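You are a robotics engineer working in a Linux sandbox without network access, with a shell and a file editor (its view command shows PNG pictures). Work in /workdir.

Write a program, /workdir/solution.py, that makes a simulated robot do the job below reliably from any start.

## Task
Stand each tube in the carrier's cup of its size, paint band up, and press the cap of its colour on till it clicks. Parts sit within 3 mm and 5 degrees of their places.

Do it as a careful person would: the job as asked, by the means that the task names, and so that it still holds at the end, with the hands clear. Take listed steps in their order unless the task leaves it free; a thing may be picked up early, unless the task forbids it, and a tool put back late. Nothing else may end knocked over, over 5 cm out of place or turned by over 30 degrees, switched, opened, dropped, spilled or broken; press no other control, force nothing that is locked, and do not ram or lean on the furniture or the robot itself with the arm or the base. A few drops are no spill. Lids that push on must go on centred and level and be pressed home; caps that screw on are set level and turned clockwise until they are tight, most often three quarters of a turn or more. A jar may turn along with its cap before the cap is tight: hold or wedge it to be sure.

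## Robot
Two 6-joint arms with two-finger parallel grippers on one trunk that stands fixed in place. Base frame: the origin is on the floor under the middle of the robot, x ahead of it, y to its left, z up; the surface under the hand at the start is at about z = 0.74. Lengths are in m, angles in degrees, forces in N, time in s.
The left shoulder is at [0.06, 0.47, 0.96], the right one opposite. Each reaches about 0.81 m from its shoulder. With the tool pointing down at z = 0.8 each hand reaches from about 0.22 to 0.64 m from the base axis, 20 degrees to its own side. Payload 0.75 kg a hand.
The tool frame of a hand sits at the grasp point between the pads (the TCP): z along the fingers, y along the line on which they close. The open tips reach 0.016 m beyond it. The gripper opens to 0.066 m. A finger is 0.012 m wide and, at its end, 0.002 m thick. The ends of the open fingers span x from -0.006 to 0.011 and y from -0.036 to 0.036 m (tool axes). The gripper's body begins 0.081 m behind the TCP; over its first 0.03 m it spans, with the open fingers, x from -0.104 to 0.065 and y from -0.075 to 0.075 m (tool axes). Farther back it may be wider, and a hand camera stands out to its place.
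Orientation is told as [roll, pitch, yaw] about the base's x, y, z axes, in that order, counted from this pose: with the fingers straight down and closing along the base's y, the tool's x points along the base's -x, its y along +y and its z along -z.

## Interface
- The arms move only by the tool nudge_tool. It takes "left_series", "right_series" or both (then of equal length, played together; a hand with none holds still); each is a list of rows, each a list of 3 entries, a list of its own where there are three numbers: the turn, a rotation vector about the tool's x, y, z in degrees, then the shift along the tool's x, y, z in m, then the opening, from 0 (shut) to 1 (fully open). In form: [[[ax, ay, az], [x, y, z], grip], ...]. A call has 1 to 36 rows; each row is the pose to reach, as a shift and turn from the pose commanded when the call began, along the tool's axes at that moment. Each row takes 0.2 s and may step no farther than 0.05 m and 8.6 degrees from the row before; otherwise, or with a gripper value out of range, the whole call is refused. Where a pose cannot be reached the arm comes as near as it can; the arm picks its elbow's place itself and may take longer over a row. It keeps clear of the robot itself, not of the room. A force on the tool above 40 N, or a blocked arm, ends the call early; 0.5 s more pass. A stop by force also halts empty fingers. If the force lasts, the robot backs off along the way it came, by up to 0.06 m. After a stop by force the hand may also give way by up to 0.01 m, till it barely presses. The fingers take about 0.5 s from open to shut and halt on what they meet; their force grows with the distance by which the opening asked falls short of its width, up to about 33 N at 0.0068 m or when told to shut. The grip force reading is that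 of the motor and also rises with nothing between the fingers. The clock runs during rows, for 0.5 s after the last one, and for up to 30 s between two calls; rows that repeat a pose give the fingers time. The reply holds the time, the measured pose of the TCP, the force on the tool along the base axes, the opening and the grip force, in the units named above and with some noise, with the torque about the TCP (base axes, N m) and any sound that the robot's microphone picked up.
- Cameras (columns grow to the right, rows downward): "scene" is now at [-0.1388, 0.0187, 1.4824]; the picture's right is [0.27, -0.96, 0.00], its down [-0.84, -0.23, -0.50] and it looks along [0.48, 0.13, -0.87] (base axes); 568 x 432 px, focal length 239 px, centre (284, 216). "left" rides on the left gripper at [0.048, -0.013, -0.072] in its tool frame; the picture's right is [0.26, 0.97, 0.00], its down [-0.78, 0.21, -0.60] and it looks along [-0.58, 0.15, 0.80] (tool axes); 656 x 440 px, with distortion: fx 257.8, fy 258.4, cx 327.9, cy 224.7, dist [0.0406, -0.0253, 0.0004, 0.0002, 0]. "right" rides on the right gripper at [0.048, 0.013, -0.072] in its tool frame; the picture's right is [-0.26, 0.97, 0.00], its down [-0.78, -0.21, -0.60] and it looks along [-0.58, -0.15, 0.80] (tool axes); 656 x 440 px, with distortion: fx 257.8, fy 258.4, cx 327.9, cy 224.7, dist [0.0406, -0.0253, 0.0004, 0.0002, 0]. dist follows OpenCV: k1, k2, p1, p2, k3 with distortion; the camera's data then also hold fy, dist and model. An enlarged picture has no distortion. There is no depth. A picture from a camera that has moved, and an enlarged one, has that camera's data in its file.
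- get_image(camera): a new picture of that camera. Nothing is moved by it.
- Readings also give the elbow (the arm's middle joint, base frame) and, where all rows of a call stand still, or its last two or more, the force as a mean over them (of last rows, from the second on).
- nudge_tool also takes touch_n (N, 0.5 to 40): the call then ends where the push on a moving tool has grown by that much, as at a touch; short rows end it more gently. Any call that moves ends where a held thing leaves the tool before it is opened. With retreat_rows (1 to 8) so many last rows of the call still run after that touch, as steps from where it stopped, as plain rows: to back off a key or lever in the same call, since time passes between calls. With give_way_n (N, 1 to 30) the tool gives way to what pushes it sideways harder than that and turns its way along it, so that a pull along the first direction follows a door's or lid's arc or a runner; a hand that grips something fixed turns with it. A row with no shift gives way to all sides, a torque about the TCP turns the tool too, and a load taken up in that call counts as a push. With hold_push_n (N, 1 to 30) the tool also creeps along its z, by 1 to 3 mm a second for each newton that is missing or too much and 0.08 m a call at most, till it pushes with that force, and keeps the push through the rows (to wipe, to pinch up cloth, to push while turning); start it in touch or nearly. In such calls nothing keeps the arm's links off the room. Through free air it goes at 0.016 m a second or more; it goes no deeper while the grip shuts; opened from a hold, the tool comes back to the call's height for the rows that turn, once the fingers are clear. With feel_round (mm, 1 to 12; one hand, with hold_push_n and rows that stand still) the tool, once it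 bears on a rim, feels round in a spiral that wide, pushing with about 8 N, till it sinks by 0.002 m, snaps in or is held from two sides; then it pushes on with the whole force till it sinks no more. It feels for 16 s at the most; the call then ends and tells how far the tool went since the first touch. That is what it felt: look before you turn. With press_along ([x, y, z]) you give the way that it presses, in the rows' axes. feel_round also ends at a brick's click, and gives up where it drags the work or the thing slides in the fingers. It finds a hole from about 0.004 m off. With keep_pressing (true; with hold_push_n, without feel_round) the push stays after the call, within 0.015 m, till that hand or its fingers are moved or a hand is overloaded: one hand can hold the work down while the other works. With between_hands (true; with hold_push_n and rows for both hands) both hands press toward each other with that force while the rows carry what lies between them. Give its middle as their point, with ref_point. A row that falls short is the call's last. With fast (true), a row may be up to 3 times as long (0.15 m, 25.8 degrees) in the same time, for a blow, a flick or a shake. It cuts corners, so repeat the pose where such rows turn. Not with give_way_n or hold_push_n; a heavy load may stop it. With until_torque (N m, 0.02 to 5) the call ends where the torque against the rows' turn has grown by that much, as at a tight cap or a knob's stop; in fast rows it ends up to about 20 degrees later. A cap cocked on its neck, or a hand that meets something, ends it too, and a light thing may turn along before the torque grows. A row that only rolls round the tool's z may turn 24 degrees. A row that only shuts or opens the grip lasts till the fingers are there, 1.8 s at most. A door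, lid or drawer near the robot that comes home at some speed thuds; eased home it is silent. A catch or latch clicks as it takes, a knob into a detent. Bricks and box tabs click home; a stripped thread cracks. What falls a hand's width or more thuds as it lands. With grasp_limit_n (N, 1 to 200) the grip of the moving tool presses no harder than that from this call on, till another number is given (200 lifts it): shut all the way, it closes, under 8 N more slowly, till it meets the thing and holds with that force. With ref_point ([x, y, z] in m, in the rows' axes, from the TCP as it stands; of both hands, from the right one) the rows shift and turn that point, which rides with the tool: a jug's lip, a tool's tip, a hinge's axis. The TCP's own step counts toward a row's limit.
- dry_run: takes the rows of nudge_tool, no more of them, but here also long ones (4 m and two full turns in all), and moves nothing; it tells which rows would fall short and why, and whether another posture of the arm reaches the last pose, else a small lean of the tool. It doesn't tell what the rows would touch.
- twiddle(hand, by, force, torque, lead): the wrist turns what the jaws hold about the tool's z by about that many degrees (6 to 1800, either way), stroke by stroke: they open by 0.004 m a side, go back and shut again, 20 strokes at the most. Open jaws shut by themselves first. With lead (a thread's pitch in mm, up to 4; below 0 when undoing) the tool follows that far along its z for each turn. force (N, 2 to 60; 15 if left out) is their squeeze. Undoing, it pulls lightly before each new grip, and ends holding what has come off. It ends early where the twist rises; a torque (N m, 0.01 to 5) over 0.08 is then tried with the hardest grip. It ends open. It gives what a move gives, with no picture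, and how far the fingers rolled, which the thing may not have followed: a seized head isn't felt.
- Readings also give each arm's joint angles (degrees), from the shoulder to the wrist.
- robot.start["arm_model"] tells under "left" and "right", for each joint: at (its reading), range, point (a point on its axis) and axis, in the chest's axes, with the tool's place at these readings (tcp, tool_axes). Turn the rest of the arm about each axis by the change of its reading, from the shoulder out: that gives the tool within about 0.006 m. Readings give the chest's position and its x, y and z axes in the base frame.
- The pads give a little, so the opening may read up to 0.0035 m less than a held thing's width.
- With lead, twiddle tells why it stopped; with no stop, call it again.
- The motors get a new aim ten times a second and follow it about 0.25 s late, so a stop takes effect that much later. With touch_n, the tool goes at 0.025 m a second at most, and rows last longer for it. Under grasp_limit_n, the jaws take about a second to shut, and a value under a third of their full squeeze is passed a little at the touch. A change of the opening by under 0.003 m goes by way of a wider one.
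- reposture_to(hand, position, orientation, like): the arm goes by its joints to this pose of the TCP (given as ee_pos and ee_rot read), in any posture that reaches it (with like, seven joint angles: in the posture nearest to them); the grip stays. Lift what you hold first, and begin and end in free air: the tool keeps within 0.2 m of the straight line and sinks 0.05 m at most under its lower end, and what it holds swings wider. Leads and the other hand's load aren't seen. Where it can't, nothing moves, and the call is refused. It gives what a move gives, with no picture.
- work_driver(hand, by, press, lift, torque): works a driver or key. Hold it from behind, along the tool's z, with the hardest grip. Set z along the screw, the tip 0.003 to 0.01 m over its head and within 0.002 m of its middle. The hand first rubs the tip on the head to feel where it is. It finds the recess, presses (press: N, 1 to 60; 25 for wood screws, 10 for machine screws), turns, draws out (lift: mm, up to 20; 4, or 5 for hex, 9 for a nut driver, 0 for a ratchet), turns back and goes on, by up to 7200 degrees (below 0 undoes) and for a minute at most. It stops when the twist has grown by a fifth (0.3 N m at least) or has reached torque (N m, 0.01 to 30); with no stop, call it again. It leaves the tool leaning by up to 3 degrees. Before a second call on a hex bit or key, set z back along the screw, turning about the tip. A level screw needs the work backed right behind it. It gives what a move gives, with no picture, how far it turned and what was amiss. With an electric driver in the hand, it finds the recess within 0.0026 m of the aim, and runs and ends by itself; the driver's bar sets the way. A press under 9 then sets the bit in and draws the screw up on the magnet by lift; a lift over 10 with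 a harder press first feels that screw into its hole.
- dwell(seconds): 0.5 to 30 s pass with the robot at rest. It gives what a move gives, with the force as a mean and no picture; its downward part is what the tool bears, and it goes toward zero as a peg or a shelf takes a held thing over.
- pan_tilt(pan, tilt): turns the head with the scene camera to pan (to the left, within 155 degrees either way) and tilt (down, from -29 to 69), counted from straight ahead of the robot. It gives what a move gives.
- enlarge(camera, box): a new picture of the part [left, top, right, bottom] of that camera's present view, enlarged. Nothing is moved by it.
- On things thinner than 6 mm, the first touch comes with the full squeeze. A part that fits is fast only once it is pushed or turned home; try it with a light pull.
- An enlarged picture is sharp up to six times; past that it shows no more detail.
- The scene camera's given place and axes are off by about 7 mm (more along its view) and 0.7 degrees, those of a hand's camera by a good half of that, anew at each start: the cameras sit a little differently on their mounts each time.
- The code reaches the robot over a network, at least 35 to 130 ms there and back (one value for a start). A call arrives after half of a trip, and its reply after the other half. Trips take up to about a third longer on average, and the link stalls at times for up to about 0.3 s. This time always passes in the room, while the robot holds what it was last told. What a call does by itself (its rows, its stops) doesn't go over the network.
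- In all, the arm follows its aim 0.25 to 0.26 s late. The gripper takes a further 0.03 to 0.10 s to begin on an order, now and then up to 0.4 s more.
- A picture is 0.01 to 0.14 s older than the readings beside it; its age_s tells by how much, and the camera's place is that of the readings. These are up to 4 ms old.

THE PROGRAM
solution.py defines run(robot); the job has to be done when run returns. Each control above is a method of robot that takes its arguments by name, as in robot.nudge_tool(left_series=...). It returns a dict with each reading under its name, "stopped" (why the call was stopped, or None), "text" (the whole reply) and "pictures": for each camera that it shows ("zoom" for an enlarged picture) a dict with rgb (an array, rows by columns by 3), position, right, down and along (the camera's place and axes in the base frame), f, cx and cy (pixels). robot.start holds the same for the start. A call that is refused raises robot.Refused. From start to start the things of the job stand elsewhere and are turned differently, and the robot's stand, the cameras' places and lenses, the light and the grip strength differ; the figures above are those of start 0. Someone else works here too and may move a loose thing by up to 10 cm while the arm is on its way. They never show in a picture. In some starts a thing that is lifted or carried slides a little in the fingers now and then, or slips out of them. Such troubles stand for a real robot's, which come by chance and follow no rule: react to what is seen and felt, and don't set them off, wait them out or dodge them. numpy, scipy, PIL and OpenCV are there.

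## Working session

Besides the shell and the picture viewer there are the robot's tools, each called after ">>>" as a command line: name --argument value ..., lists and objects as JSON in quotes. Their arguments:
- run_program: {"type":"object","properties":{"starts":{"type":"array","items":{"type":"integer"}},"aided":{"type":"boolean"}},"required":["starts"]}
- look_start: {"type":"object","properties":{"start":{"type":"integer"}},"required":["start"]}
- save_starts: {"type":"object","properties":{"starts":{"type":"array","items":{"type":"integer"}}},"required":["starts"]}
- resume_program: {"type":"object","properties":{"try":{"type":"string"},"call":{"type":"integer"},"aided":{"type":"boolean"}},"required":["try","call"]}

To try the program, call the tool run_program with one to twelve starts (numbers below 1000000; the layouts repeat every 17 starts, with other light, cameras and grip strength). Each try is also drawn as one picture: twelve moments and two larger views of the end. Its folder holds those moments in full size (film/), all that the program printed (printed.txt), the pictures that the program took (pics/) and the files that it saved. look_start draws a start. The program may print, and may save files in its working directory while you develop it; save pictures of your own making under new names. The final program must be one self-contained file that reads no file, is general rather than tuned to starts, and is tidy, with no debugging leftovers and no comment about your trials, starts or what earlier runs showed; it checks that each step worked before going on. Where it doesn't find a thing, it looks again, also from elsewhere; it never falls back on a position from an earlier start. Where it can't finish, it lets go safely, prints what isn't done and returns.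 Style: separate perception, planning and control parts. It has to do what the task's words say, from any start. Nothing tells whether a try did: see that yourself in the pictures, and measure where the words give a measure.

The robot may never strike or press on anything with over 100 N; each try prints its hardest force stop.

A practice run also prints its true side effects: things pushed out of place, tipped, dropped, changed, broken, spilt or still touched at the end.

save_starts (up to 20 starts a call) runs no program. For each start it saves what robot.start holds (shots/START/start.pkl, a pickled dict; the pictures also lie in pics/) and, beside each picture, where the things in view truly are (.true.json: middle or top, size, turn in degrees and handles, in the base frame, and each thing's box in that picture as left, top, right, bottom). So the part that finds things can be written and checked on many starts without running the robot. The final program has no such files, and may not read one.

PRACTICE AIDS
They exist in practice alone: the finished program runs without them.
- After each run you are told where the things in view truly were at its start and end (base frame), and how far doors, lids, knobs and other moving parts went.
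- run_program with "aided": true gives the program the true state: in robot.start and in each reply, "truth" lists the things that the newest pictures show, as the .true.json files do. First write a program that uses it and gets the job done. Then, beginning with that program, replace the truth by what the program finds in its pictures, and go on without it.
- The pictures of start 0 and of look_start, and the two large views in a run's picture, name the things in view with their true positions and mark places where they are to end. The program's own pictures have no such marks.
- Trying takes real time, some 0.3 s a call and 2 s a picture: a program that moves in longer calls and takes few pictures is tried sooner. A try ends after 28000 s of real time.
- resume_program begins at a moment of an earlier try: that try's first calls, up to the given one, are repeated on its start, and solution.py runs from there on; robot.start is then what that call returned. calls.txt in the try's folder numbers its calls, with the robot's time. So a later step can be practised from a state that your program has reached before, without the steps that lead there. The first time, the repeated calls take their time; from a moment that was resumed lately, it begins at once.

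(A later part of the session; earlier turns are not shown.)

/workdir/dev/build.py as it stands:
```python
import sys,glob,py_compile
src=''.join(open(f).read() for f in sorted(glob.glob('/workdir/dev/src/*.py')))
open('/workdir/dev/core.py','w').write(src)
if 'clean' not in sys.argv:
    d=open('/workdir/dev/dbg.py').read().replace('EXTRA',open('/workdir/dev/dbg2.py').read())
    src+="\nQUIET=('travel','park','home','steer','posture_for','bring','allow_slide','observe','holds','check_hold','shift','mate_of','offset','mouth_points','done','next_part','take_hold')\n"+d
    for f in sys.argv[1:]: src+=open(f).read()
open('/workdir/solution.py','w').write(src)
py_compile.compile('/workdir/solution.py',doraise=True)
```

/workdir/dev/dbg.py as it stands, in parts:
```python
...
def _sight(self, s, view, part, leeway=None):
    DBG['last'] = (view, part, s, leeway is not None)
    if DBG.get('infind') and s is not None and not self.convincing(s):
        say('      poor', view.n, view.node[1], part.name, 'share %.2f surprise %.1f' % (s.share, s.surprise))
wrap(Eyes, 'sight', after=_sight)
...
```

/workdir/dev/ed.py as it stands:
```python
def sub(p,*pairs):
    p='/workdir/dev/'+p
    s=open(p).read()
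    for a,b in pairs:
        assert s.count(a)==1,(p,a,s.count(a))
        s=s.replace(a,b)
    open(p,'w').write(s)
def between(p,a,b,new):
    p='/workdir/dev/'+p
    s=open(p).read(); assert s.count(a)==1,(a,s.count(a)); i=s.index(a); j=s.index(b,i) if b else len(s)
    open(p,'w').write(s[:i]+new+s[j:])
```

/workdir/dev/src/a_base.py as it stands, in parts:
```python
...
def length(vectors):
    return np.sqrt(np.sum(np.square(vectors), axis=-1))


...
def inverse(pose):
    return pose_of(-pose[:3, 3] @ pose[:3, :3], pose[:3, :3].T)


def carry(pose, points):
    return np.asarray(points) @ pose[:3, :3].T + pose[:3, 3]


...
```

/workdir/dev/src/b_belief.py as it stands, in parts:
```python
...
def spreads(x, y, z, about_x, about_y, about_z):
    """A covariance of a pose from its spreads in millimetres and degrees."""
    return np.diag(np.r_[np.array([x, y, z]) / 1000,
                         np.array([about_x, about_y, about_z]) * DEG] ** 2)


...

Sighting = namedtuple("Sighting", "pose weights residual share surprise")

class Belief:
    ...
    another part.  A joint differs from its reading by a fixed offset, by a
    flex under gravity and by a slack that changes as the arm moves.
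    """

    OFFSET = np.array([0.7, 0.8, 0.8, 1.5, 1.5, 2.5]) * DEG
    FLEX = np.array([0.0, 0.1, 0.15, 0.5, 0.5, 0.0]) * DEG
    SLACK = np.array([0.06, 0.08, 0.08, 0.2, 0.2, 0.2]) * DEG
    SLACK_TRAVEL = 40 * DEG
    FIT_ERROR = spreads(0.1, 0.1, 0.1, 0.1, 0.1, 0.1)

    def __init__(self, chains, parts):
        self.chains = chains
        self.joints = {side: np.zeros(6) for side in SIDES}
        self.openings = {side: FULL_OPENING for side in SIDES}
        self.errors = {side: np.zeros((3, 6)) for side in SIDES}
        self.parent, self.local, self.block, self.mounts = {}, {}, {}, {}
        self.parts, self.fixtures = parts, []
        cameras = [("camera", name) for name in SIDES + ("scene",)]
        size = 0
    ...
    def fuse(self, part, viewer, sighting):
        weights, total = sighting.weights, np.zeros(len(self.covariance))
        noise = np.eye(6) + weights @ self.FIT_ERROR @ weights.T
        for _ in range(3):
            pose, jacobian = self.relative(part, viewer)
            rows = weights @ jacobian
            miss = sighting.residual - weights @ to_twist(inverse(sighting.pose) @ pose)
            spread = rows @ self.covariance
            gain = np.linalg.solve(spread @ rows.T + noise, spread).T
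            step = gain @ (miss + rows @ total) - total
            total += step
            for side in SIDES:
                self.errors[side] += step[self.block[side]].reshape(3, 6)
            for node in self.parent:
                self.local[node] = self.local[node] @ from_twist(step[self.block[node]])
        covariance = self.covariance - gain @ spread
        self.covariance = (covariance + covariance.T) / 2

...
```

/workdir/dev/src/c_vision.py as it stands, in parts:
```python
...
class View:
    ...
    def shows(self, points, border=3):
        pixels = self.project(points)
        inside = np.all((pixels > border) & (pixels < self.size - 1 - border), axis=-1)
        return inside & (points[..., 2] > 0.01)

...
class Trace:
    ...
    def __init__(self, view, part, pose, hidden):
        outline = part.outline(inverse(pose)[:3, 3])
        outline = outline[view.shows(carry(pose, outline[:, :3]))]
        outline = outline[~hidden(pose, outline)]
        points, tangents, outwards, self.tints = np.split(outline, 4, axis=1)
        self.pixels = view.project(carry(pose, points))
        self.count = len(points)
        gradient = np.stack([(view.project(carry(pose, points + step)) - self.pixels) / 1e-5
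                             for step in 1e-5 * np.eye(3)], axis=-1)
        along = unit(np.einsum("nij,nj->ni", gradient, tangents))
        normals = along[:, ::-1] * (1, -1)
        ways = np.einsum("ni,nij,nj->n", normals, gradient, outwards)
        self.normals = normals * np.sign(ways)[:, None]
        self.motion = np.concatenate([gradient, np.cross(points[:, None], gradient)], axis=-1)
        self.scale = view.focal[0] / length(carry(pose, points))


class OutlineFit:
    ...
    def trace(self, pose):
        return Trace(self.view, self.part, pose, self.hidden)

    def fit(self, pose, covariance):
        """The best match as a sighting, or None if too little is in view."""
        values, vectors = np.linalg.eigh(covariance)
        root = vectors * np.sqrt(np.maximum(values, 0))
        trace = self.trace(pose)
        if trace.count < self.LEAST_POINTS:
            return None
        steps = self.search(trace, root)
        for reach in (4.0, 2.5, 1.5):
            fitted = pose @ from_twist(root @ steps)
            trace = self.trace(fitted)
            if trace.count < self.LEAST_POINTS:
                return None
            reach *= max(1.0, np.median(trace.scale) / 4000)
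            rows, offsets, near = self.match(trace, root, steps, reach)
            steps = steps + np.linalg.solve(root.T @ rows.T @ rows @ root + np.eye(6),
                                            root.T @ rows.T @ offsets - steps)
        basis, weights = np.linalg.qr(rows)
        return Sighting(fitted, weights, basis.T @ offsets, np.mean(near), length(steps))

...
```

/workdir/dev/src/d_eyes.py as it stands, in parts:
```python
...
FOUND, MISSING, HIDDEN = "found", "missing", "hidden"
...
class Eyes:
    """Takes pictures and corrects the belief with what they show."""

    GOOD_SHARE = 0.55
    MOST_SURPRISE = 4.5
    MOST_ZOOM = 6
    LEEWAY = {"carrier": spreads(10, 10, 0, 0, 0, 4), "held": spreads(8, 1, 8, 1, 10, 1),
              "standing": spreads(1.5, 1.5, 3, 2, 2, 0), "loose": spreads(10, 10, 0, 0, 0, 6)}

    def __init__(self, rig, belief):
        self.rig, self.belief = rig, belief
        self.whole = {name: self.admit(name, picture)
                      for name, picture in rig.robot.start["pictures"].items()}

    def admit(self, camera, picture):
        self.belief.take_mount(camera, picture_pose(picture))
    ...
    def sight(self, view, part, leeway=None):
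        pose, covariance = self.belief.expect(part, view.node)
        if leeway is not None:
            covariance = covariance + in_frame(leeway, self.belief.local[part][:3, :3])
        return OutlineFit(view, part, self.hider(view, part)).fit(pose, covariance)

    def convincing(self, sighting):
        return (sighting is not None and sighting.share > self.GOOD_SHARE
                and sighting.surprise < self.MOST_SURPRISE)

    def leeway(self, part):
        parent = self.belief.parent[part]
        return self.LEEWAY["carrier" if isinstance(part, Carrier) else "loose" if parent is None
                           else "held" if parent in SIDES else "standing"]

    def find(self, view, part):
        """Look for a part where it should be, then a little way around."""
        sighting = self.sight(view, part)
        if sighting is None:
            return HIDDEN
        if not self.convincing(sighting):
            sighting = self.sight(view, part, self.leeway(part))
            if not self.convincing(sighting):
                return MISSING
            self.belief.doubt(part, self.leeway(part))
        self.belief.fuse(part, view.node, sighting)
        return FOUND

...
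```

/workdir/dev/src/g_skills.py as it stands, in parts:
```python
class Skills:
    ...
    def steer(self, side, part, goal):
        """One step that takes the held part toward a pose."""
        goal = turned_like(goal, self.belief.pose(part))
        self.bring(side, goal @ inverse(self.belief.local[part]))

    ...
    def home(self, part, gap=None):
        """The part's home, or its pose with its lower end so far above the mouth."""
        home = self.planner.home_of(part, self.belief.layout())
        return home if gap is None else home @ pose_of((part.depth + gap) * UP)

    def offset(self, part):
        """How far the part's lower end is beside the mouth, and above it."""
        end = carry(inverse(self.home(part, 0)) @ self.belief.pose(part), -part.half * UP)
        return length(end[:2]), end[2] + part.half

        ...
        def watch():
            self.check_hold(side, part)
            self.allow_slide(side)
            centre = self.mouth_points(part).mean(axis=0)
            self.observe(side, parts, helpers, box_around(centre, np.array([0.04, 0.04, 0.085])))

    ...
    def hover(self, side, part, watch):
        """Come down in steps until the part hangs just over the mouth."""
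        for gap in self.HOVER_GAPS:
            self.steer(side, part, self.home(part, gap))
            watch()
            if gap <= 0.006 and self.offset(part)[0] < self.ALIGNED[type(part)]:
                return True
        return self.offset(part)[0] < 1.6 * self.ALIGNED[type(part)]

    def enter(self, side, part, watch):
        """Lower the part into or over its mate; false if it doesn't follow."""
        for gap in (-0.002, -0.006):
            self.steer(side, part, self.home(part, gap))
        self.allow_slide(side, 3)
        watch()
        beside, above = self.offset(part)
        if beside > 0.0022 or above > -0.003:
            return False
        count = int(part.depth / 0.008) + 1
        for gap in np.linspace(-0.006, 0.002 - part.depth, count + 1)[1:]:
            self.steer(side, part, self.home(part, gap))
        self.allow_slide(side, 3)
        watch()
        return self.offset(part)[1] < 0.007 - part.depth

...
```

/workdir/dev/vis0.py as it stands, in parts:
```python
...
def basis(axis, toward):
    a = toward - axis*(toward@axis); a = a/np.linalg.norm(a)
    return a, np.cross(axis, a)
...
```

View /workdir/runs/015_start0/film.png

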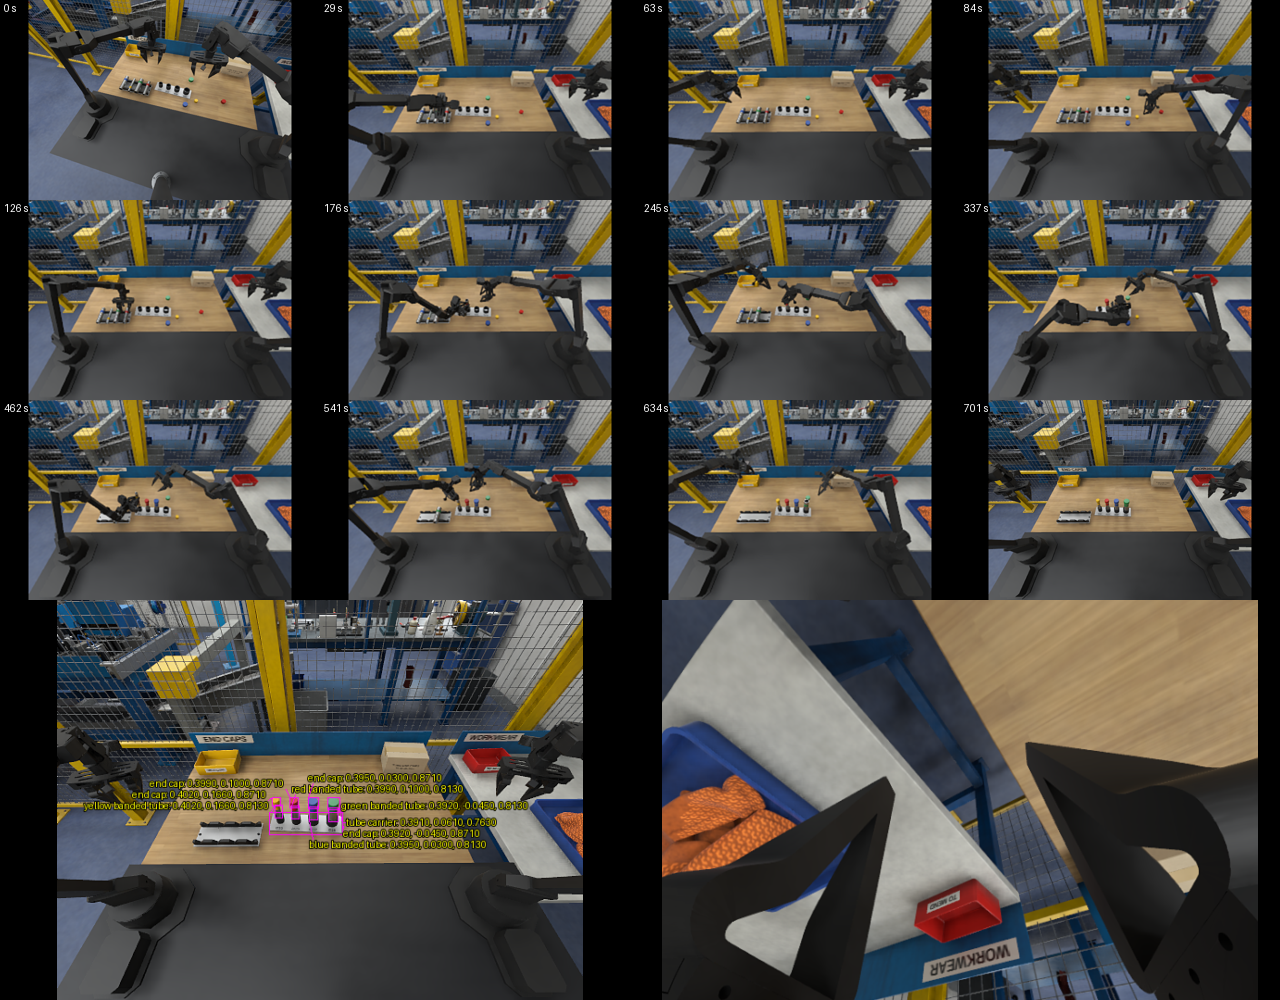

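```bash
cd /workdir/runs/015_start0; grep -vE "^     [0-9]+ (left|right|scene) .* found n|step " out.txt | cut -c1-170 | head -190
```

```text
0 [0s cpu 0] work
0 [0s cpu 0] survey
   search carrier True [397.76  57.12 740.01] err [ 0.77 -2.57  0.01] tilt 0/0.0
   search yellow cap True [ 335.31 -132.63  750.3 ] err [ 0.31 -3.63  0.3 ] tilt 0/0.0
   search red cap True [ 383.87 -332.83  750.3 ] err [ 0.87 -4.83  0.3 ] tilt 0/0.0
   search blue cap True [283.34 -57.79 750.3 ] err [ 0.34 -3.79  0.3 ] tilt 0/0.0
   search green cap True [536.61 -70.36 750.3 ] err [ 3.61 -3.36  0.3 ] tilt 0/0.0
   search yellow tube True [343.94 392.94 761.82] err [ 3.94  0.94 -4.18] tilt 90/90.4
   search red tube True [342.13 262.69 767.74] err [ 2.13 -1.31 -2.26] tilt 90/89.8
   search blue tube True [344.43 458.43 767.77] err [ 4.43  2.43 -5.23] tilt 90/89.1
   search green tube True [343.84 328.49 772.16] err [ 3.84  0.49 -4.84] tilt 90/89.6
22 [23s cpu 6] note_rack
22 [23s cpu 6] calibrate left
      poor 27 left blue tube share 0.94 surprise 4.6
     27 left blue tube found WIDE n 71 share 0.94 sur 1.1 innov [-1.2   1.32  1.53] err [ 5.07  3.9  -4.5 ] tilt 90/89.2
   left off [-0.12  0.22 -0.4   0.9  -0.32  2.82] sd [0.2  0.26 0.27 0.12 0.13 0.42] flex [ 0.   -0.01 -0.04  0.11  0.04  0.  ]
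      mount [ 0.74 -1.56 -9.   -0.05  0.01 -0.13] sd [0.53 0.52 0.8  0.09 0.25 0.32]
   right off [0. 0. 0. 0. 0. 0.] sd [0.7 0.8 0.8 1.5 1.5 2.5] flex [0. 0. 0. 0. 0. 0.]
      mount [0. 0. 0. 0. 0. 0.] sd [4.  4.  4.  0.4 0.4 0.4]
64 [63s cpu 7] calibrate right
   left off [-0.04  0.15 -0.36  0.89 -0.36  2.79] sd [0.11 0.25 0.27 0.12 0.13 0.42] flex [ 0.   -0.01 -0.01  0.14  0.    0.  ]
      mount [ 0.81 -1.15 -9.71 -0.05  0.01 -0.13] sd [0.52 0.47 0.68 0.09 0.25 0.32]
   right off [ 0.36 -0.04  0.12 -2.03  0.74  0.27] sd [0.09 0.33 0.35 0.13 0.12 0.42] flex [ 0.   -0.01  0.04  0.11 -0.01  0.  ]
      mount [ 0.8  -0.09 -5.18  0.09  0.07  0.06] sd [0.52 0.46 0.64 0.09 0.25 0.32]
105 [108s cpu 16] advance red tube
105 [109s cpu 16] pick red tube 
105 [109s cpu 16] grasp red tube  
123 [131s cpu 17] advance red tube
123 [131s cpu 17] stand red tube 
123 [131s cpu 17] mate red tube 
123 [131s cpu 17] take_places red tube 
   => offset [-0.39 -1.61 35.75] sd [0.2  0.25 0.27] lean 0.3 local [17.37 -0.33  6.24] slant 71.4 F [0.2, 0.0, 0.7] w 23.0
135 [146s cpu 17] hover left red tube 
   => offset [-0.93  0.4  20.23] sd [0.17 0.21 0.25] lean 0.2 local [17.59 -0.31  6.1 ] slant 71.3 F [0.0, -1.2, 0.0] w 23.0
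   => offset [ 0.15  1.84 12.27] sd [0.16 0.19 0.22] lean 0.5 local [17.68 -0.27  6.41] slant 71.4 F [-2.1, 2.4, 0.1] w 23.0
   => offset [0.44 0.13 9.05] sd [0.15 0.18 0.22] lean 0.3 local [17.51 -0.25  6.43] slant 71.2 F [-1.3, 2.5, 1.4] w 23.0
   => offset [0.92 0.04 6.15] sd [0.15 0.17 0.21] lean 0.3 local [17.55 -0.32  6.43] slant 71.2 F [-1.2, 1.8, 0.6] w 23.0
   => offset [-0.6  -0.81  3.99] sd [0.14 0.16 0.2 ] lean 0.4 local [17.51 -0.3   6.51] slant 71.3 F [-1.5, 1.9, -0.3] w 23.0
   => offset [-0.76 -0.82  2.55] sd [0.14 0.15 0.17] lean 0.3 local [17.67 -0.32  6.28] slant 71.3 F [-1.1, 1.5, 0.4] w 23.0
   => offset [-0.11  0.41  1.98] sd [0.14 0.15 0.17] lean 0.2 local [17.81 -0.38  6.26] slant 71.4 F [-0.1, -0.3, 0.2] w 23.0
170 [184s cpu 19] enter left red tube 
   => offset [-0.35 -0.05 -5.15] sd [0.15 0.15 0.16] lean 0.7 local [18.01 -0.33  6.12] slant 72.3 F [-1.5, 1.8, 0.5] w 23.0
   => offset [ -0.2   -0.02 -34.51] sd [0.16 0.13 0.14] lean 0.5 local [17.76 -0.37  5.9 ] slant 72.7 F [-1.2, 1.7, 1.6] w 23.0
185 [207s cpu 19] let_go left red tube carrier  
188 [211s cpu 20] advance red cap
188 [212s cpu 20] pick red cap 
194 [220s cpu 20] grasp red cap  
213 [245s cpu 20] advance red cap
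213 [245s cpu 20] press_on red cap 
213 [245s cpu 20] mate red cap 
213 [245s cpu 20] take_places red cap 
   => offset [ 1.49  1.14 37.4 ] sd [0.29 0.24 0.22] lean 1.2 local [ 3.43 -0.27  8.81] slant 30.8 F [2.9, 6.2, 0.1] w 29.6
227 [268s cpu 21] hover right red cap 
   => offset [ 0.37 -0.06 22.5 ] sd [0.23 0.18 0.18] lean 0.7 local [ 3.26 -0.27  9.  ] slant 31.2 F [5.2, 8.5, -0.2] w 29.6
   => offset [-0.81  0.67 13.83] sd [0.21 0.15 0.17] lean 0.4 local [ 3.36 -0.26  8.89] slant 31.4 F [4.5, 9.1, -0.1] w 29.6
   => offset [-0.4   0.45 10.35] sd [0.21 0.14 0.17] lean 0.2 local [ 3.53 -0.25  8.82] slant 31.5 F [4.3, 6.9, -0.8] w 29.6
   => offset [-0.23 -0.06  3.52] sd [0.2  0.14 0.17] lean 0.4 local [ 3.4  -0.29  8.85] slant 31.0 F [-1.1, -1.4, 1.6] w 29.6
247 [293s cpu 22] enter right red cap 
      poor 253 scene red tube share 0.32 surprise 0.1
     253 scene red tube found WIDE n 30 share 0.87 sur 0.6 innov [0.04 0.95 0.96] err [ 0.45 -3.76  0.15] tilt 1/0.5
   => offset [ 1.18  0.02 -5.7 ] sd [1.82 2.41 3.01] lean 0.6 local [ 3.3  -0.22  8.51] slant 30.4 F [-2.0, -3.3, 0.6] w 29.6
   => offset [ -0.09   0.2  -16.11] sd [0.24 0.19 0.21] lean 0.1 local [ 3.38 -0.16  8.77] slant 30.1 F [1.1, 1.1, 2.9] w 29.6
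   ## heard 261 snap
262 [317s cpu 22] let_go right red cap red tube  
265 [319s cpu 22] advance blue tube
265 [319s cpu 23] pick blue tube 
269 [323s cpu 23] grasp blue tube  
286 [339s cpu 23] advance blue tube
286 [339s cpu 23] stand blue tube 
286 [339s cpu 23] mate blue tube 
286 [339s cpu 23] take_places blue tube 
   => offset [-1.42  1.34 32.21] sd [0.26 0.32 0.33] lean 0.5 local [19.28  0.16  5.8 ] slant 72.3 F [0.0, 0.0, -0.8] w 27.7
303 [364s cpu 24] hover left blue tube 
   => offset [-1.49  2.02 19.45] sd [0.22 0.28 0.27] lean 0.5 local [19.29  0.1   5.53] slant 72.2 F [-0.8, 5.3, 0.1] w 27.7
   => offset [-1.19  0.28 13.47] sd [0.2  0.25 0.21] lean 0.5 local [19.35  0.09  5.3 ] slant 72.2 F [-1.3, 5.0, 0.2] w 27.7
   => offset [0.35 0.61 6.99] sd [0.19 0.24 0.19] lean 0.3 local [19.32 -0.01  5.39] slant 72.2 F [0.7, -0.6, -0.7] w 27.7
   => offset [-0.93 -0.11  3.35] sd [0.18 0.21 0.18] lean 0.2 local [19.19 -0.06  5.42] slant 72.2 F [-1.2, 5.2, -1.5] w 27.7
   => offset [ 0.21 -2.25  6.06] sd [0.18 0.21 0.18] lean 0.3 local [19.27  0.01  5.48] slant 72.2 F [0.5, -1.3, -4.6] w 27.7
   => offset [-0.36  0.59  2.89] sd [0.17 0.2  0.18] lean 0.2 local [19.28  0.03  5.3 ] slant 72.2 F [-0.4, -1.3, -1.1] w 27.7
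333 [392s cpu 25] enter left blue tube 
   => offset [ 0.43 -0.7  -1.74] sd [0.17 0.21 0.19] lean 0.1 local [19.18 -0.01  5.12] slant 72.8 F [-3.0, 7.2, 2.8] w 27.7
   => offset [-0.24  0.04 27.61] sd [0.2  0.24 0.26] lean 0.2 local [18.86  0.08  5.3 ] slant 72.8 F [2.0, -5.2, -4.9] w 27.7
344 [404s cpu 26] hover left blue tube 
   => offset [ 0.27  0.2  20.25] sd [0.18 0.23 0.26] lean 0.2 local [19.15  0.08  5.19] slant 72.8 F [0.7, -0.9, 0.0] w 27.7
   => offset [-0.19 -0.25 13.3 ] sd [0.17 0.21 0.18] lean 0.2 local [19.22 -0.03  5.16] slant 72.8 F [-2.0, 4.8, -0.5] w 27.7
   => offset [-0.42 -1.01  8.77] sd [0.17 0.2  0.17] lean 0.5 local [19.24  0.04  5.1 ] slant 72.8 F [1.2, 0.4, -1.2] w 27.7
   => offset [ 0.03 -0.24  4.72] sd [0.16 0.19 0.17] lean 0.1 local [19.16  0.03  5.35] slant 72.8 F [-2.3, 4.9, -0.7] w 27.7
364 [424s cpu 26] enter left blue tube 
   => offset [-1.07  0.61 -8.82] sd [0.16 0.2  0.19] lean 0.2 local [19.41  0.16  4.82] slant 72.7 F [2.2, -2.9, -0.8] w 27.7
   => offset [ -0.38  -0.18 -34.64] sd [0.15 0.16 0.18] lean 0.4 local [19.55 -0.05  4.71] slant 72.9 F [-0.7, 3.7, 0.2] w 27.7
379 [438s cpu 27] let_go left blue tube carrier  
382 [441s cpu 27] advance blue cap
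382 [442s cpu 28] pick blue cap 
388 [446s cpu 28] grasp blue cap  
417 [466s cpu 29] advance blue cap
417 [466s cpu 29] press_on blue cap 
417 [466s cpu 29] mate blue cap 
417 [466s cpu 29] take_places blue cap 
   => offset [ 1.11  0.83 35.53] sd [0.24 0.26 0.23] lean 0.6 local [ 2.48 -0.16  9.68] slant 29.1 F [-0.2, -0.1, 1.1] w 34.7
432 [481s cpu 29] hover right blue cap 
   => offset [ 1.22 -0.32 22.07] sd [0.18 0.21 0.22] lean 0.6 local [ 2.68 -0.2   9.79] slant 28.7 F [0.8, 0.3, 2.4] w 34.7
   => offset [-0.35  0.15 12.64] sd [0.15 0.19 0.2 ] lean 0.1 local [ 2.71 -0.3   9.89] slant 28.8 F [0.9, 1.2, 1.1] w 34.7
   => offset [-0.09  0.1   8.7 ] sd [0.14 0.18 0.19] lean 0.6 local [ 2.55 -0.34 10.05] slant 28.3 F [-0.1, 0.5, 1.3] w 34.7
   => offset [-1.4  -0.39  3.99] sd [0.14 0.18 0.2 ] lean 0.6 local [ 2.67 -0.37 10.09] slant 28.4 F [-3.4, -4.1, -0.2] w 34.7
   => offset [ 0.13 -0.64  3.71] sd [0.13 0.18 0.19] lean 0.3 local [ 2.82 -0.38 10.4 ] slant 28.5 F [-0.4, -1.4, 1.4] w 34.7
457 [502s cpu 30] enter right blue cap 
   => offset [ 0.05 -0.   -6.37] sd [0.15 0.18 0.2 ] lean 0.7 local [ 2.65 -0.52 10.26] slant 28.7 F [0.1, 0.5, 2.3] w 34.7
   => offset [ -0.1   -0.11 -15.81] sd [0.15 0.18 0.2 ] lean 0.5 local [ 2.67 -0.53 10.38] slant 28.5 F [0.1, 0.9, 1.7] w 34.7
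   ## heard 471 snap
472 [522s cpu 31] let_go right blue cap blue tube  
475 [525s cpu 31] advance yellow tube
475 [525s cpu 31] pick yellow tube 
479 [529s cpu 31] grasp yellow tube  
499 [547s cpu 31] advance yellow tube
499 [547s cpu 31] stand yellow tube 
499 [547s cpu 31] mate yellow tube 
499 [547s cpu 31] take_places yellow tube 
   => offset [-0.21  0.16 35.24] sd [0.2  0.21 0.27] lean 0.9 local [19.34  0.    1.29] slant 89.8 F [-0.7, 0.4, 1.1] w 16.8
518 [577s cpu 32] hover left yellow tube 
   => offset [-0.54  1.75 20.95] sd [0.17 0.17 0.23] lean 0.2 local [19.28 -0.05  1.59] slant 89.8 F [-1.4, 1.1, 0.8] w 16.8
   => offset [-0.11 -0.79 13.68] sd [0.17 0.16 0.21] lean 0.4 local [19.35 -0.05  1.17] slant 89.7 F [-0.9, 2.1, 2.1] w 16.8
   => offset [-0.13 -0.16  8.46] sd [0.17 0.15 0.2 ] lean 0.3 local [19.57 -0.08  1.23] slant 89.8 F [-2.2, 0.2, 1.3] w 16.8
   => offset [0.91 0.32 4.82] sd [0.16 0.14 0.19] lean 0.1 local [19.74 -0.06  1.16] slant 89.7 F [-0.9, 0.4, -0.2] w 16.8
   => offset [-0.94  0.48  2.59] sd [0.16 0.14 0.18] lean 0.3 local [19.6  -0.07  1.17] slant 89.7 F [1.0, -1.2, -2.2] w 16.8
   => offset [-0.57 -0.4   3.84] sd [0.16 0.13 0.18] lean 0.2 local [19.44 -0.07  1.25] slant 89.6 F [-1.3, 0.5, 0.9] w 16.8
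548 [613s cpu 33] enter left yellow tube 
   => offset [-0.68 -0.1  -5.55] sd [0.22 0.15 0.19] lean 0.5 local [19.59 -0.08  0.93] slant 90.0 F [-0.7, 0.4, 0.3] w 16.8
   => offset [ -0.3    0.32 -34.64] sd [0.23 0.13 0.17] lean 0.3 local [19.8   0.15  0.39] slant 90.5 F [-1.9, 2.5, 2.0] w 16.8
563 [636s cpu 34] let_go left yellow tube carrier  
566 [639s cpu 34] advance yellow cap
566 [639s cpu 35] pick yellow cap 
572 [644s cpu 35] grasp yellow cap  
593 [663s cpu 35] advance yellow cap
593 [663s cpu 35] press_on yellow cap 
593 [663s cpu 35] mate yellow cap 
593 [663s cpu 35] take_places yellow cap 
   => offset [ 0.36  0.41 33.1 ] sd [0.27 0.29 0.22] lean 0.4 local [ 4.39 -0.15  8.65] slant 29.2 F [1.0, -0.2, 0.6] w 24.6
605 [682s cpu 36] hover left yellow cap 
   => offset [ 0.69 -0.32 21.6 ] sd [0.2  0.23 0.19] lean 0.3 local [ 4.15 -0.17  8.54] slant 29.0 F [1.1, 0.8, 2.1] w 24.6
   => offset [ 0.35  0.71 13.78] sd [0.18 0.23 0.19] lean 0.5 local [ 4.51 -0.22  8.8 ] slant 28.5 F [-0.8, -1.3, 1.8] w 24.6
   => offset [-1.04 -0.24  8.22] sd [0.17 0.21 0.19] lean 0.4 local [ 4.64 -0.22  8.72] slant 28.0 F [-2.1, 3.3, -0.6] w 24.6
   => offset [-0.23  0.39  5.31] sd [0.16 0.21 0.2 ] lean 0.4 local [ 4.32 -0.22  8.61] slant 27.9 F [-3.5, 1.9, 0.2] w 24.6
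625 [702s cpu 36] enter left yellow cap 
   => offset [-0.51 -0.09 -6.59] sd [0.18 0.21 0.2 ] lean 0.5 local [ 4.16 -0.15  8.6 ] slant 27.9 F [0.6, -1.1, 1.8] w 24.6
   => offset [  0.01   0.33 -15.6 ] sd [0.18 0.21 0.19] lean 0.5 local [ 4.37 -0.32  8.78] slant 27.6 F [2.2, 0.2, 2.0] w 24.6
   ## heard 639 snap
640 [723s cpu 37] let_go left yellow cap yellow tube  
643 [724s cpu 37] advance green tube
643 [725s cpu 37] pick green tube 
647 [727s cpu 37] grasp green tube  
665 [741s cpu 37] advance green tube
665 [741s cpu 37] stand green tube 
665 [741s cpu 37] mate green tube 
665 [741s cpu 37] take_places green tube 
   => offset [-2.08  1.31 31.13] sd [0.34 0.63 0.54] lean 0.5 local [19.35 -0.16  6.14] slant 71.7 F [-0.5, -0.9, -1.6] w 32.8
682 [760s cpu 38] hover left green tube 
   => offset [-0.95  1.08 18.  ] sd [0.29 0.55 0.51] lean 0.3 local [19.34 -0.1   6.07] slant 71.8 F [-1.2, 2.4, -1.5] w 32.8
   => offset [-0.26  0.47 13.88] sd [0.28 0.5  0.47] lean 0.0 local [19.66 -0.    5.8 ] slant 71.8 F [-0.6, 3.9, -0.8] w 32.8
   => offset [0.29 0.36 8.24] sd [0.26 0.47 0.46] lean 0.1 local [19.56  0.03  5.73] slant 71.7 F [-2.0, 5.2, -0.9] w 32.8
   => offset [0.25 0.34 4.05] sd [0.25 0.44 0.45] lean 0.4 local [19.5   0.11  5.77] slant 71.8 F [-1.2, 6.0, -0.1] w 32.8
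702 [780s cpu 39] enter left green tube 
   => offset [ 0.38 -0.86 -6.47] sd [0.25 0.46 0.56] lean 0.3 local [19.74  0.05  5.7 ] slant 71.9 F [-2.2, 7.3, 0.2] w 32.8
   => offset [ -0.59   0.47 -35.47] sd [0.16 0.16 0.19] lean 0.3 local [19.63  0.2   6.24] slant 71.9 F [-1.6, 4.0, -0.2] w 32.8
717 [798s cpu 39] let_go left green tube carrier  
720 [802s cpu 40] advance green cap
720 [802s cpu 40] pick green cap 
727 [811s cpu 40] grasp green cap  
745 [833s cpu 40] advance green cap
745 [833s cpu 40] press_on green cap 
745 [833s cpu 40] mate green cap 
745 [833s cpu 40] take_places green cap 
   => offset [ 0.28 -0.61 34.99] sd [0.24 0.25 0.2 ] lean 1.1 local [ 3.25 -0.17  9.14] slant 29.6 F [1.0, 1.3, 1.6] w 39.4
755 [850s cpu 41] hover right green cap 
   => offset [ 0.56  0.29 22.27] sd [0.18 0.19 0.17] lean 0.1 local [ 3.55 -0.26  8.93] slant 29.5 F [-0.3, 0.6, 1.0] w 39.4
   => offset [ 0.66  0.2  14.52] sd [0.16 0.17 0.16] lean 0.3 local [ 3.2  -0.33  8.95] slant 29.3 F [-0.5, 0.6, 2.0] w 39.4
   => offset [ 0.58 -0.22  8.3 ] sd [0.16 0.16 0.16] lean 0.4 local [ 3.18 -0.3   8.86] slant 29.1 F [-0.2, 1.4, 1.8] w 39.4
   => offset [-0.48 -0.17  5.23] sd [0.15 0.15 0.16] lean 0.3 local [ 3.09 -0.26  8.85] slant 29.2 F [-2.6, -2.8, 0.1] w 39.4
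775 [880s cpu 42] enter right green cap 
   => offset [-0.31 -0.18 -6.2 ] sd [0.16 0.17 0.17] lean 0.2 local [ 3.12 -0.36  8.96] slant 29.0 F [1.6, 0.7, 2.1] w 39.4
   => offset [ -0.26   0.16 -16.17] sd [0.15 0.16 0.17] lean 0.4 local [ 3.03 -0.26  9.18] slant 28.9 F [0.9, 1.1, 1.5] w 39.4
   ## heard 789 snap
790 [913s cpu 42] let_go right green cap green tube  
793 [917s cpu 42] survey
end 804 calls 931 s
   left off [-0.07  0.04 -0.34  0.77 -0.23  2.87] sd [0.04 0.11 0.12 0.06 0.06 0.25] flex [ 0.   -0.01 -0.07  0.23  0.18  0.  ]
      mount [ 0.81 -1.87 -8.06 -0.09  0.08 -0.15] sd [0.24 0.21 0.23 0.06 0.16 0.19]
   right off [ 0.29 -0.15 -0.05 -2.    0.66  0.12] sd [0.04 0.16 0.23 0.08 0.08 0.37] flex [ 0.    0.03  0.02 -0.26 -0.3   0.  ]
      mount [ 1.17 -0.39 -4.77  0.03  0.03  0.15] sd [0.36 0.27 0.29 0.06 0.22 0.29]
```

```bash
cd /workdir/dev; python3 - <<'E'
from ed import *
sub('src/b_belief.py',
('"pose weights residual share surprise")','"pose weights residual seen share surprise")'),
("""        noise = np.eye(6) + weights @ self.FIT_ERROR @ weights.T
""","""        depth = weights[:, :3] @ inverse(sighting.pose)[:3, 3] * self.SCALE_ERROR
        noise = np.eye(6) + weights @ self.FIT_ERROR @ weights.T + np.outer(depth, depth)
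"""),
("    FIT_ERROR = spreads(0.1, 0.1, 0.1, 0.1, 0.1, 0.1)\n","    FIT_ERROR = spreads(0.1, 0.1, 0.1, 0.1, 0.1, 0.1)\n    SCALE_ERROR = 0.004\n"))
sub('src/c_vision.py',
("""        outline = part.outline(inverse(pose)[:3, 3])
        outline = outline[view.shows(carry(pose, outline[:, :3]))]
""","""        whole = part.outline(inverse(pose)[:3, 3])
        outline = whole[view.shows(carry(pose, whole[:, :3]))]
"""),
("        self.count = len(points)\n","        self.count, self.seen = len(points), len(points) / len(whole)\n"),
("return Sighting(fitted, weights, basis.T @ offsets, np.mean(near), length(steps))","return Sighting(fitted, weights, basis.T @ offsets, trace.seen, np.mean(near), length(steps))"))
sub('src/d_eyes.py',
("""        if not self.convincing(sighting):
            sighting = self.sight(view, part, self.leeway(part))
            if not self.convincing(sighting):
""","""        if not self.convincing(sighting):
            if sighting.seen < self.WELL_SEEN:
                return HIDDEN
            sighting = self.sight(view, part, self.leeway(part))
            if not self.convincing(sighting) or sighting.seen < self.WELL_SEEN:
"""),
("    GOOD_SHARE = 0.55\n","    GOOD_SHARE = 0.55\n    WELL_SEEN = 0.3\n"),
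('"loose": spreads(10, 10, 0, 0, 0, 6)','"loose": spreads(10, 10, 2, 0, 0, 6)'))
between('src/g_skills.py',"        for gap in self.HOVER_GAPS:","    def enter(",'''        def aligned(scale):
            beside, above = self.offset(part)
            return beside < scale * self.ALIGNED[type(part)] and above < 0.007

        for gap in self.HOVER_GAPS:
            self.steer(side, part, self.home(part, gap))
            if gap in (self.HOVER_GAPS[1], self.HOVER_GAPS[-1]) or aligned(1):
                watch()
                if aligned(1.2):
                    return True
        return aligned(1.6)

''')
sub('dbg.py',("'share %.2f surprise %.1f' % (s.share, s.surprise))","'seen %.2f share %.2f surprise %.1f' % (s.seen, s.share, s.surprise))"))
E
python3 build.py; cat /workdir/v/plan_all.txt | grep -E "==|total" | tail -12
```

```text
== layout 13 ['green', 'blue', 'red', 'yellow'] 11.2 s
  total each 11.3
  total tubes first 14.1
== layout 14 ['yellow', 'red', 'blue', 'green'] 12.6 s
  total each 15.5
  total tubes first 15.9
== layout 15 ['yellow', 'blue', 'red', 'green'] 7.9 s
  total each 20.7
  total tubes first 20.6
== layout 16 ['yellow', 'red', 'blue', 'green'] 7.4 s
  total each 23.2
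  total tubes first 23.9
```

>>> run_program --starts '[11,10]' --aided true

```text
start 11: the program ran to its end; ended at 1253 s after 1417 calls; force stops 0; side effects: ship tube red is still touched; picture: runs/016_start11/film.png
truly, at the start (base frame, m): tube carrier middle [0.643, -0.16, 0.763], turned -179.0 degrees; yellow banded tube middle [0.44, 0.392, 0.766], turned -90.0 degrees; red banded tube middle [0.44, 0.264, 0.77], turned -90.0 degrees; blue banded tube middle [0.44, 0.456, 0.773], turned -90.0 degrees; green banded tube middle [0.44, 0.328, 0.777], turned -90.0 degrees; end cap middle [0.484, -0.032, 0.75], turned -176.0 degrees; end cap middle [0.479, -0.32, 0.75], turned -9.0 degrees; end cap middle [0.321, -0.076, 0.75], turned -63.0 degrees; end cap middle [0.301, -0.254, 0.75], turned 77.0 degrees
truly, at the end (base frame, m): tube carrier middle [0.643, -0.16, 0.763], turned -179.0 degrees; yellow banded tube middle [0.44, 0.392, 0.766], turned -90.0 degrees; red banded tube middle [0.307, 0.557, 1.027], turned -69.0 degrees; blue banded tube middle [0.44, 0.456, 0.773], turned -90.0 degrees; green banded tube middle [0.44, 0.328, 0.777], turned -90.0 degrees; end cap middle [0.484, -0.032, 0.75], turned -176.0 degrees; end cap middle [0.479, -0.32, 0.75], turned -9.0 degrees; end cap middle [0.321, -0.076, 0.75], turned -63.0 degrees; end cap middle [0.301, -0.254, 0.75], turned 77.0 degrees
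Setback: reposture_to was refused: it found no way there; nothing moved
Setback: reposture_to was refused: it found no way there; nothing moved
Setback: reposture_to was refused: it found no way there; nothing moved
Setback: reposture_to was refused: it found no way there; nothing moved
Setback: reposture_to was refused: it found no way there; nothing moved
Setback: reposture_to was refused: it found no way there; nothing moved
Setback: reposture_to was refused: it found no way there; nothing moved
Setback: reposture_to was refused: it found no way there; nothing moved
Setback: reposture_to was refused: it found no way there; nothing moved
Setback: reposture_to was refused: it found no way there; nothing moved
Setback: reposture_to was refused: it found no way there; nothing moved
Setback: reposture_to was refused: it found no way there; nothing moved
Setback: reposture_to was refused: it found no way there; nothing moved
Setback: reposture_to was refused: it found no way there; nothing moved
Setback: reposture_to was refused: it found no way there; nothing moved
Setback: reposture_to was refused: it found no way there; nothing moved
Setback: reposture_to was refused: it found no way there; nothing moved
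Setback: reposture_to was refused: it found no way there; nothing moved
Setback: reposture_to was refused: it found no way there; nothing moved
Setback: reposture_to was refused: it found no way there; nothing moved
Setback: reposture_to was refused: it found no way there; nothing moved
Setback: reposture_to was refused: it found no way there; nothing moved
Setback: reposture_to was refused: it found no way there; nothing moved
Setback: reposture_to was refused: it found no way there; nothing moved
Setback: reposture_to was refused: it found no way there; nothing moved
Setback: reposture_to was refused: it found no way there; nothing moved
Setback: reposture_to was refused: it found no way there; nothing moved
Setback: reposture_to was refused: it found no way there; nothing moved
Setback: reposture_to was refused: it found no way there; nothing moved
dict_values([])

start 10: the program ran to its end; ended at 199 s after 417 calls; force stops 0; side effects: none; picture: runs/016_start10/film.png
truly, at the start (base frame, m): tube carrier middle [0.593, 0.089, 0.763], turned -123.0 degrees; yellow banded tube middle [0.39, 0.392, 0.766], turned -90.0 degrees; red banded tube middle [0.39, 0.264, 0.77], turned -90.0 degrees; blue banded tube middle [0.39, 0.456, 0.773], turned -90.0 degrees; green banded tube middle [0.39, 0.328, 0.777], turned -90.0 degrees; end cap middle [0.537, -0.099, 0.75], turned 8.0 degrees; end cap middle [0.594, -0.122, 0.75], turned 144.0 degrees; end cap middle [0.302, -0.261, 0.75], turned -74.0 degrees; end cap middle [0.424, -0.139, 0.75], turned -101.0 degrees
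truly, at the end (base frame, m): tube carrier middle [0.593, 0.089, 0.763], turned -123.0 degrees; yellow banded tube middle [0.39, 0.392, 0.766], turned -90.0 degrees; red banded tube middle [0.39, 0.264, 0.77], turned -90.0 degrees; blue banded tube middle [0.39, 0.456, 0.773], turned -90.0 degrees; green banded tube middle [0.39, 0.328, 0.777], turned -90.0 degrees; end cap middle [0.537, -0.099, 0.75], turned 8.0 degrees; end cap middle [0.594, -0.122, 0.75], turned 144.0 degrees; end cap middle [0.302, -0.261, 0.75], turned -74.0 degrees; end cap middle [0.424, -0.139, 0.75], turned -101.0 degrees
Setback: no hand can take the yellow tube to its place
Setback: no hand can take the yellow tube to its place
Setback: no hand can take the yellow tube to its place
Setback: no hand can take the yellow tube to its place
Setback: no hand can take the yellow tube to its place
Setback: no hand can take the yellow tube to its place
Setback: no hand can take the yellow tube to its place
Setback: no hand can take the yellow tube to its place
Setback: no hand can take the yellow tube to its place
Setback: no hand can take the yellow tube to its place
Setback: no hand can take the yellow tube to its place
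Setback: no hand can take the yellow tube to its place
Setback: no hand can take the yellow tube to its place
Setback: no hand can take the yellow tube to its place
Setback: no hand can take the yellow tube to its place
Setback: no hand can take the yellow tube to its place
Setback: no hand can take the yellow tube to its place
Setback: no hand can take the yellow tube to its place
Setback: no hand can take the yellow tube to its place
Setback: no hand can take the yellow tube to its place
Setback: no hand can take the yellow tube to its place
Setback: no hand can take the yellow tube to its place
Setback: no hand can take the yellow tube to its place
Setback: no hand can take the yellow tube to its place
Setback: no hand can take the yellow tube to its place
Setback: no hand can take the yellow tube to its place
Setback: no hand can take the yellow tube to its place
Setback: no hand can take the yellow tube to its place
Setback: no hand can take the yellow tube to its place
Setback: no hand can take the yellow tube to its place
dict_values([])
```

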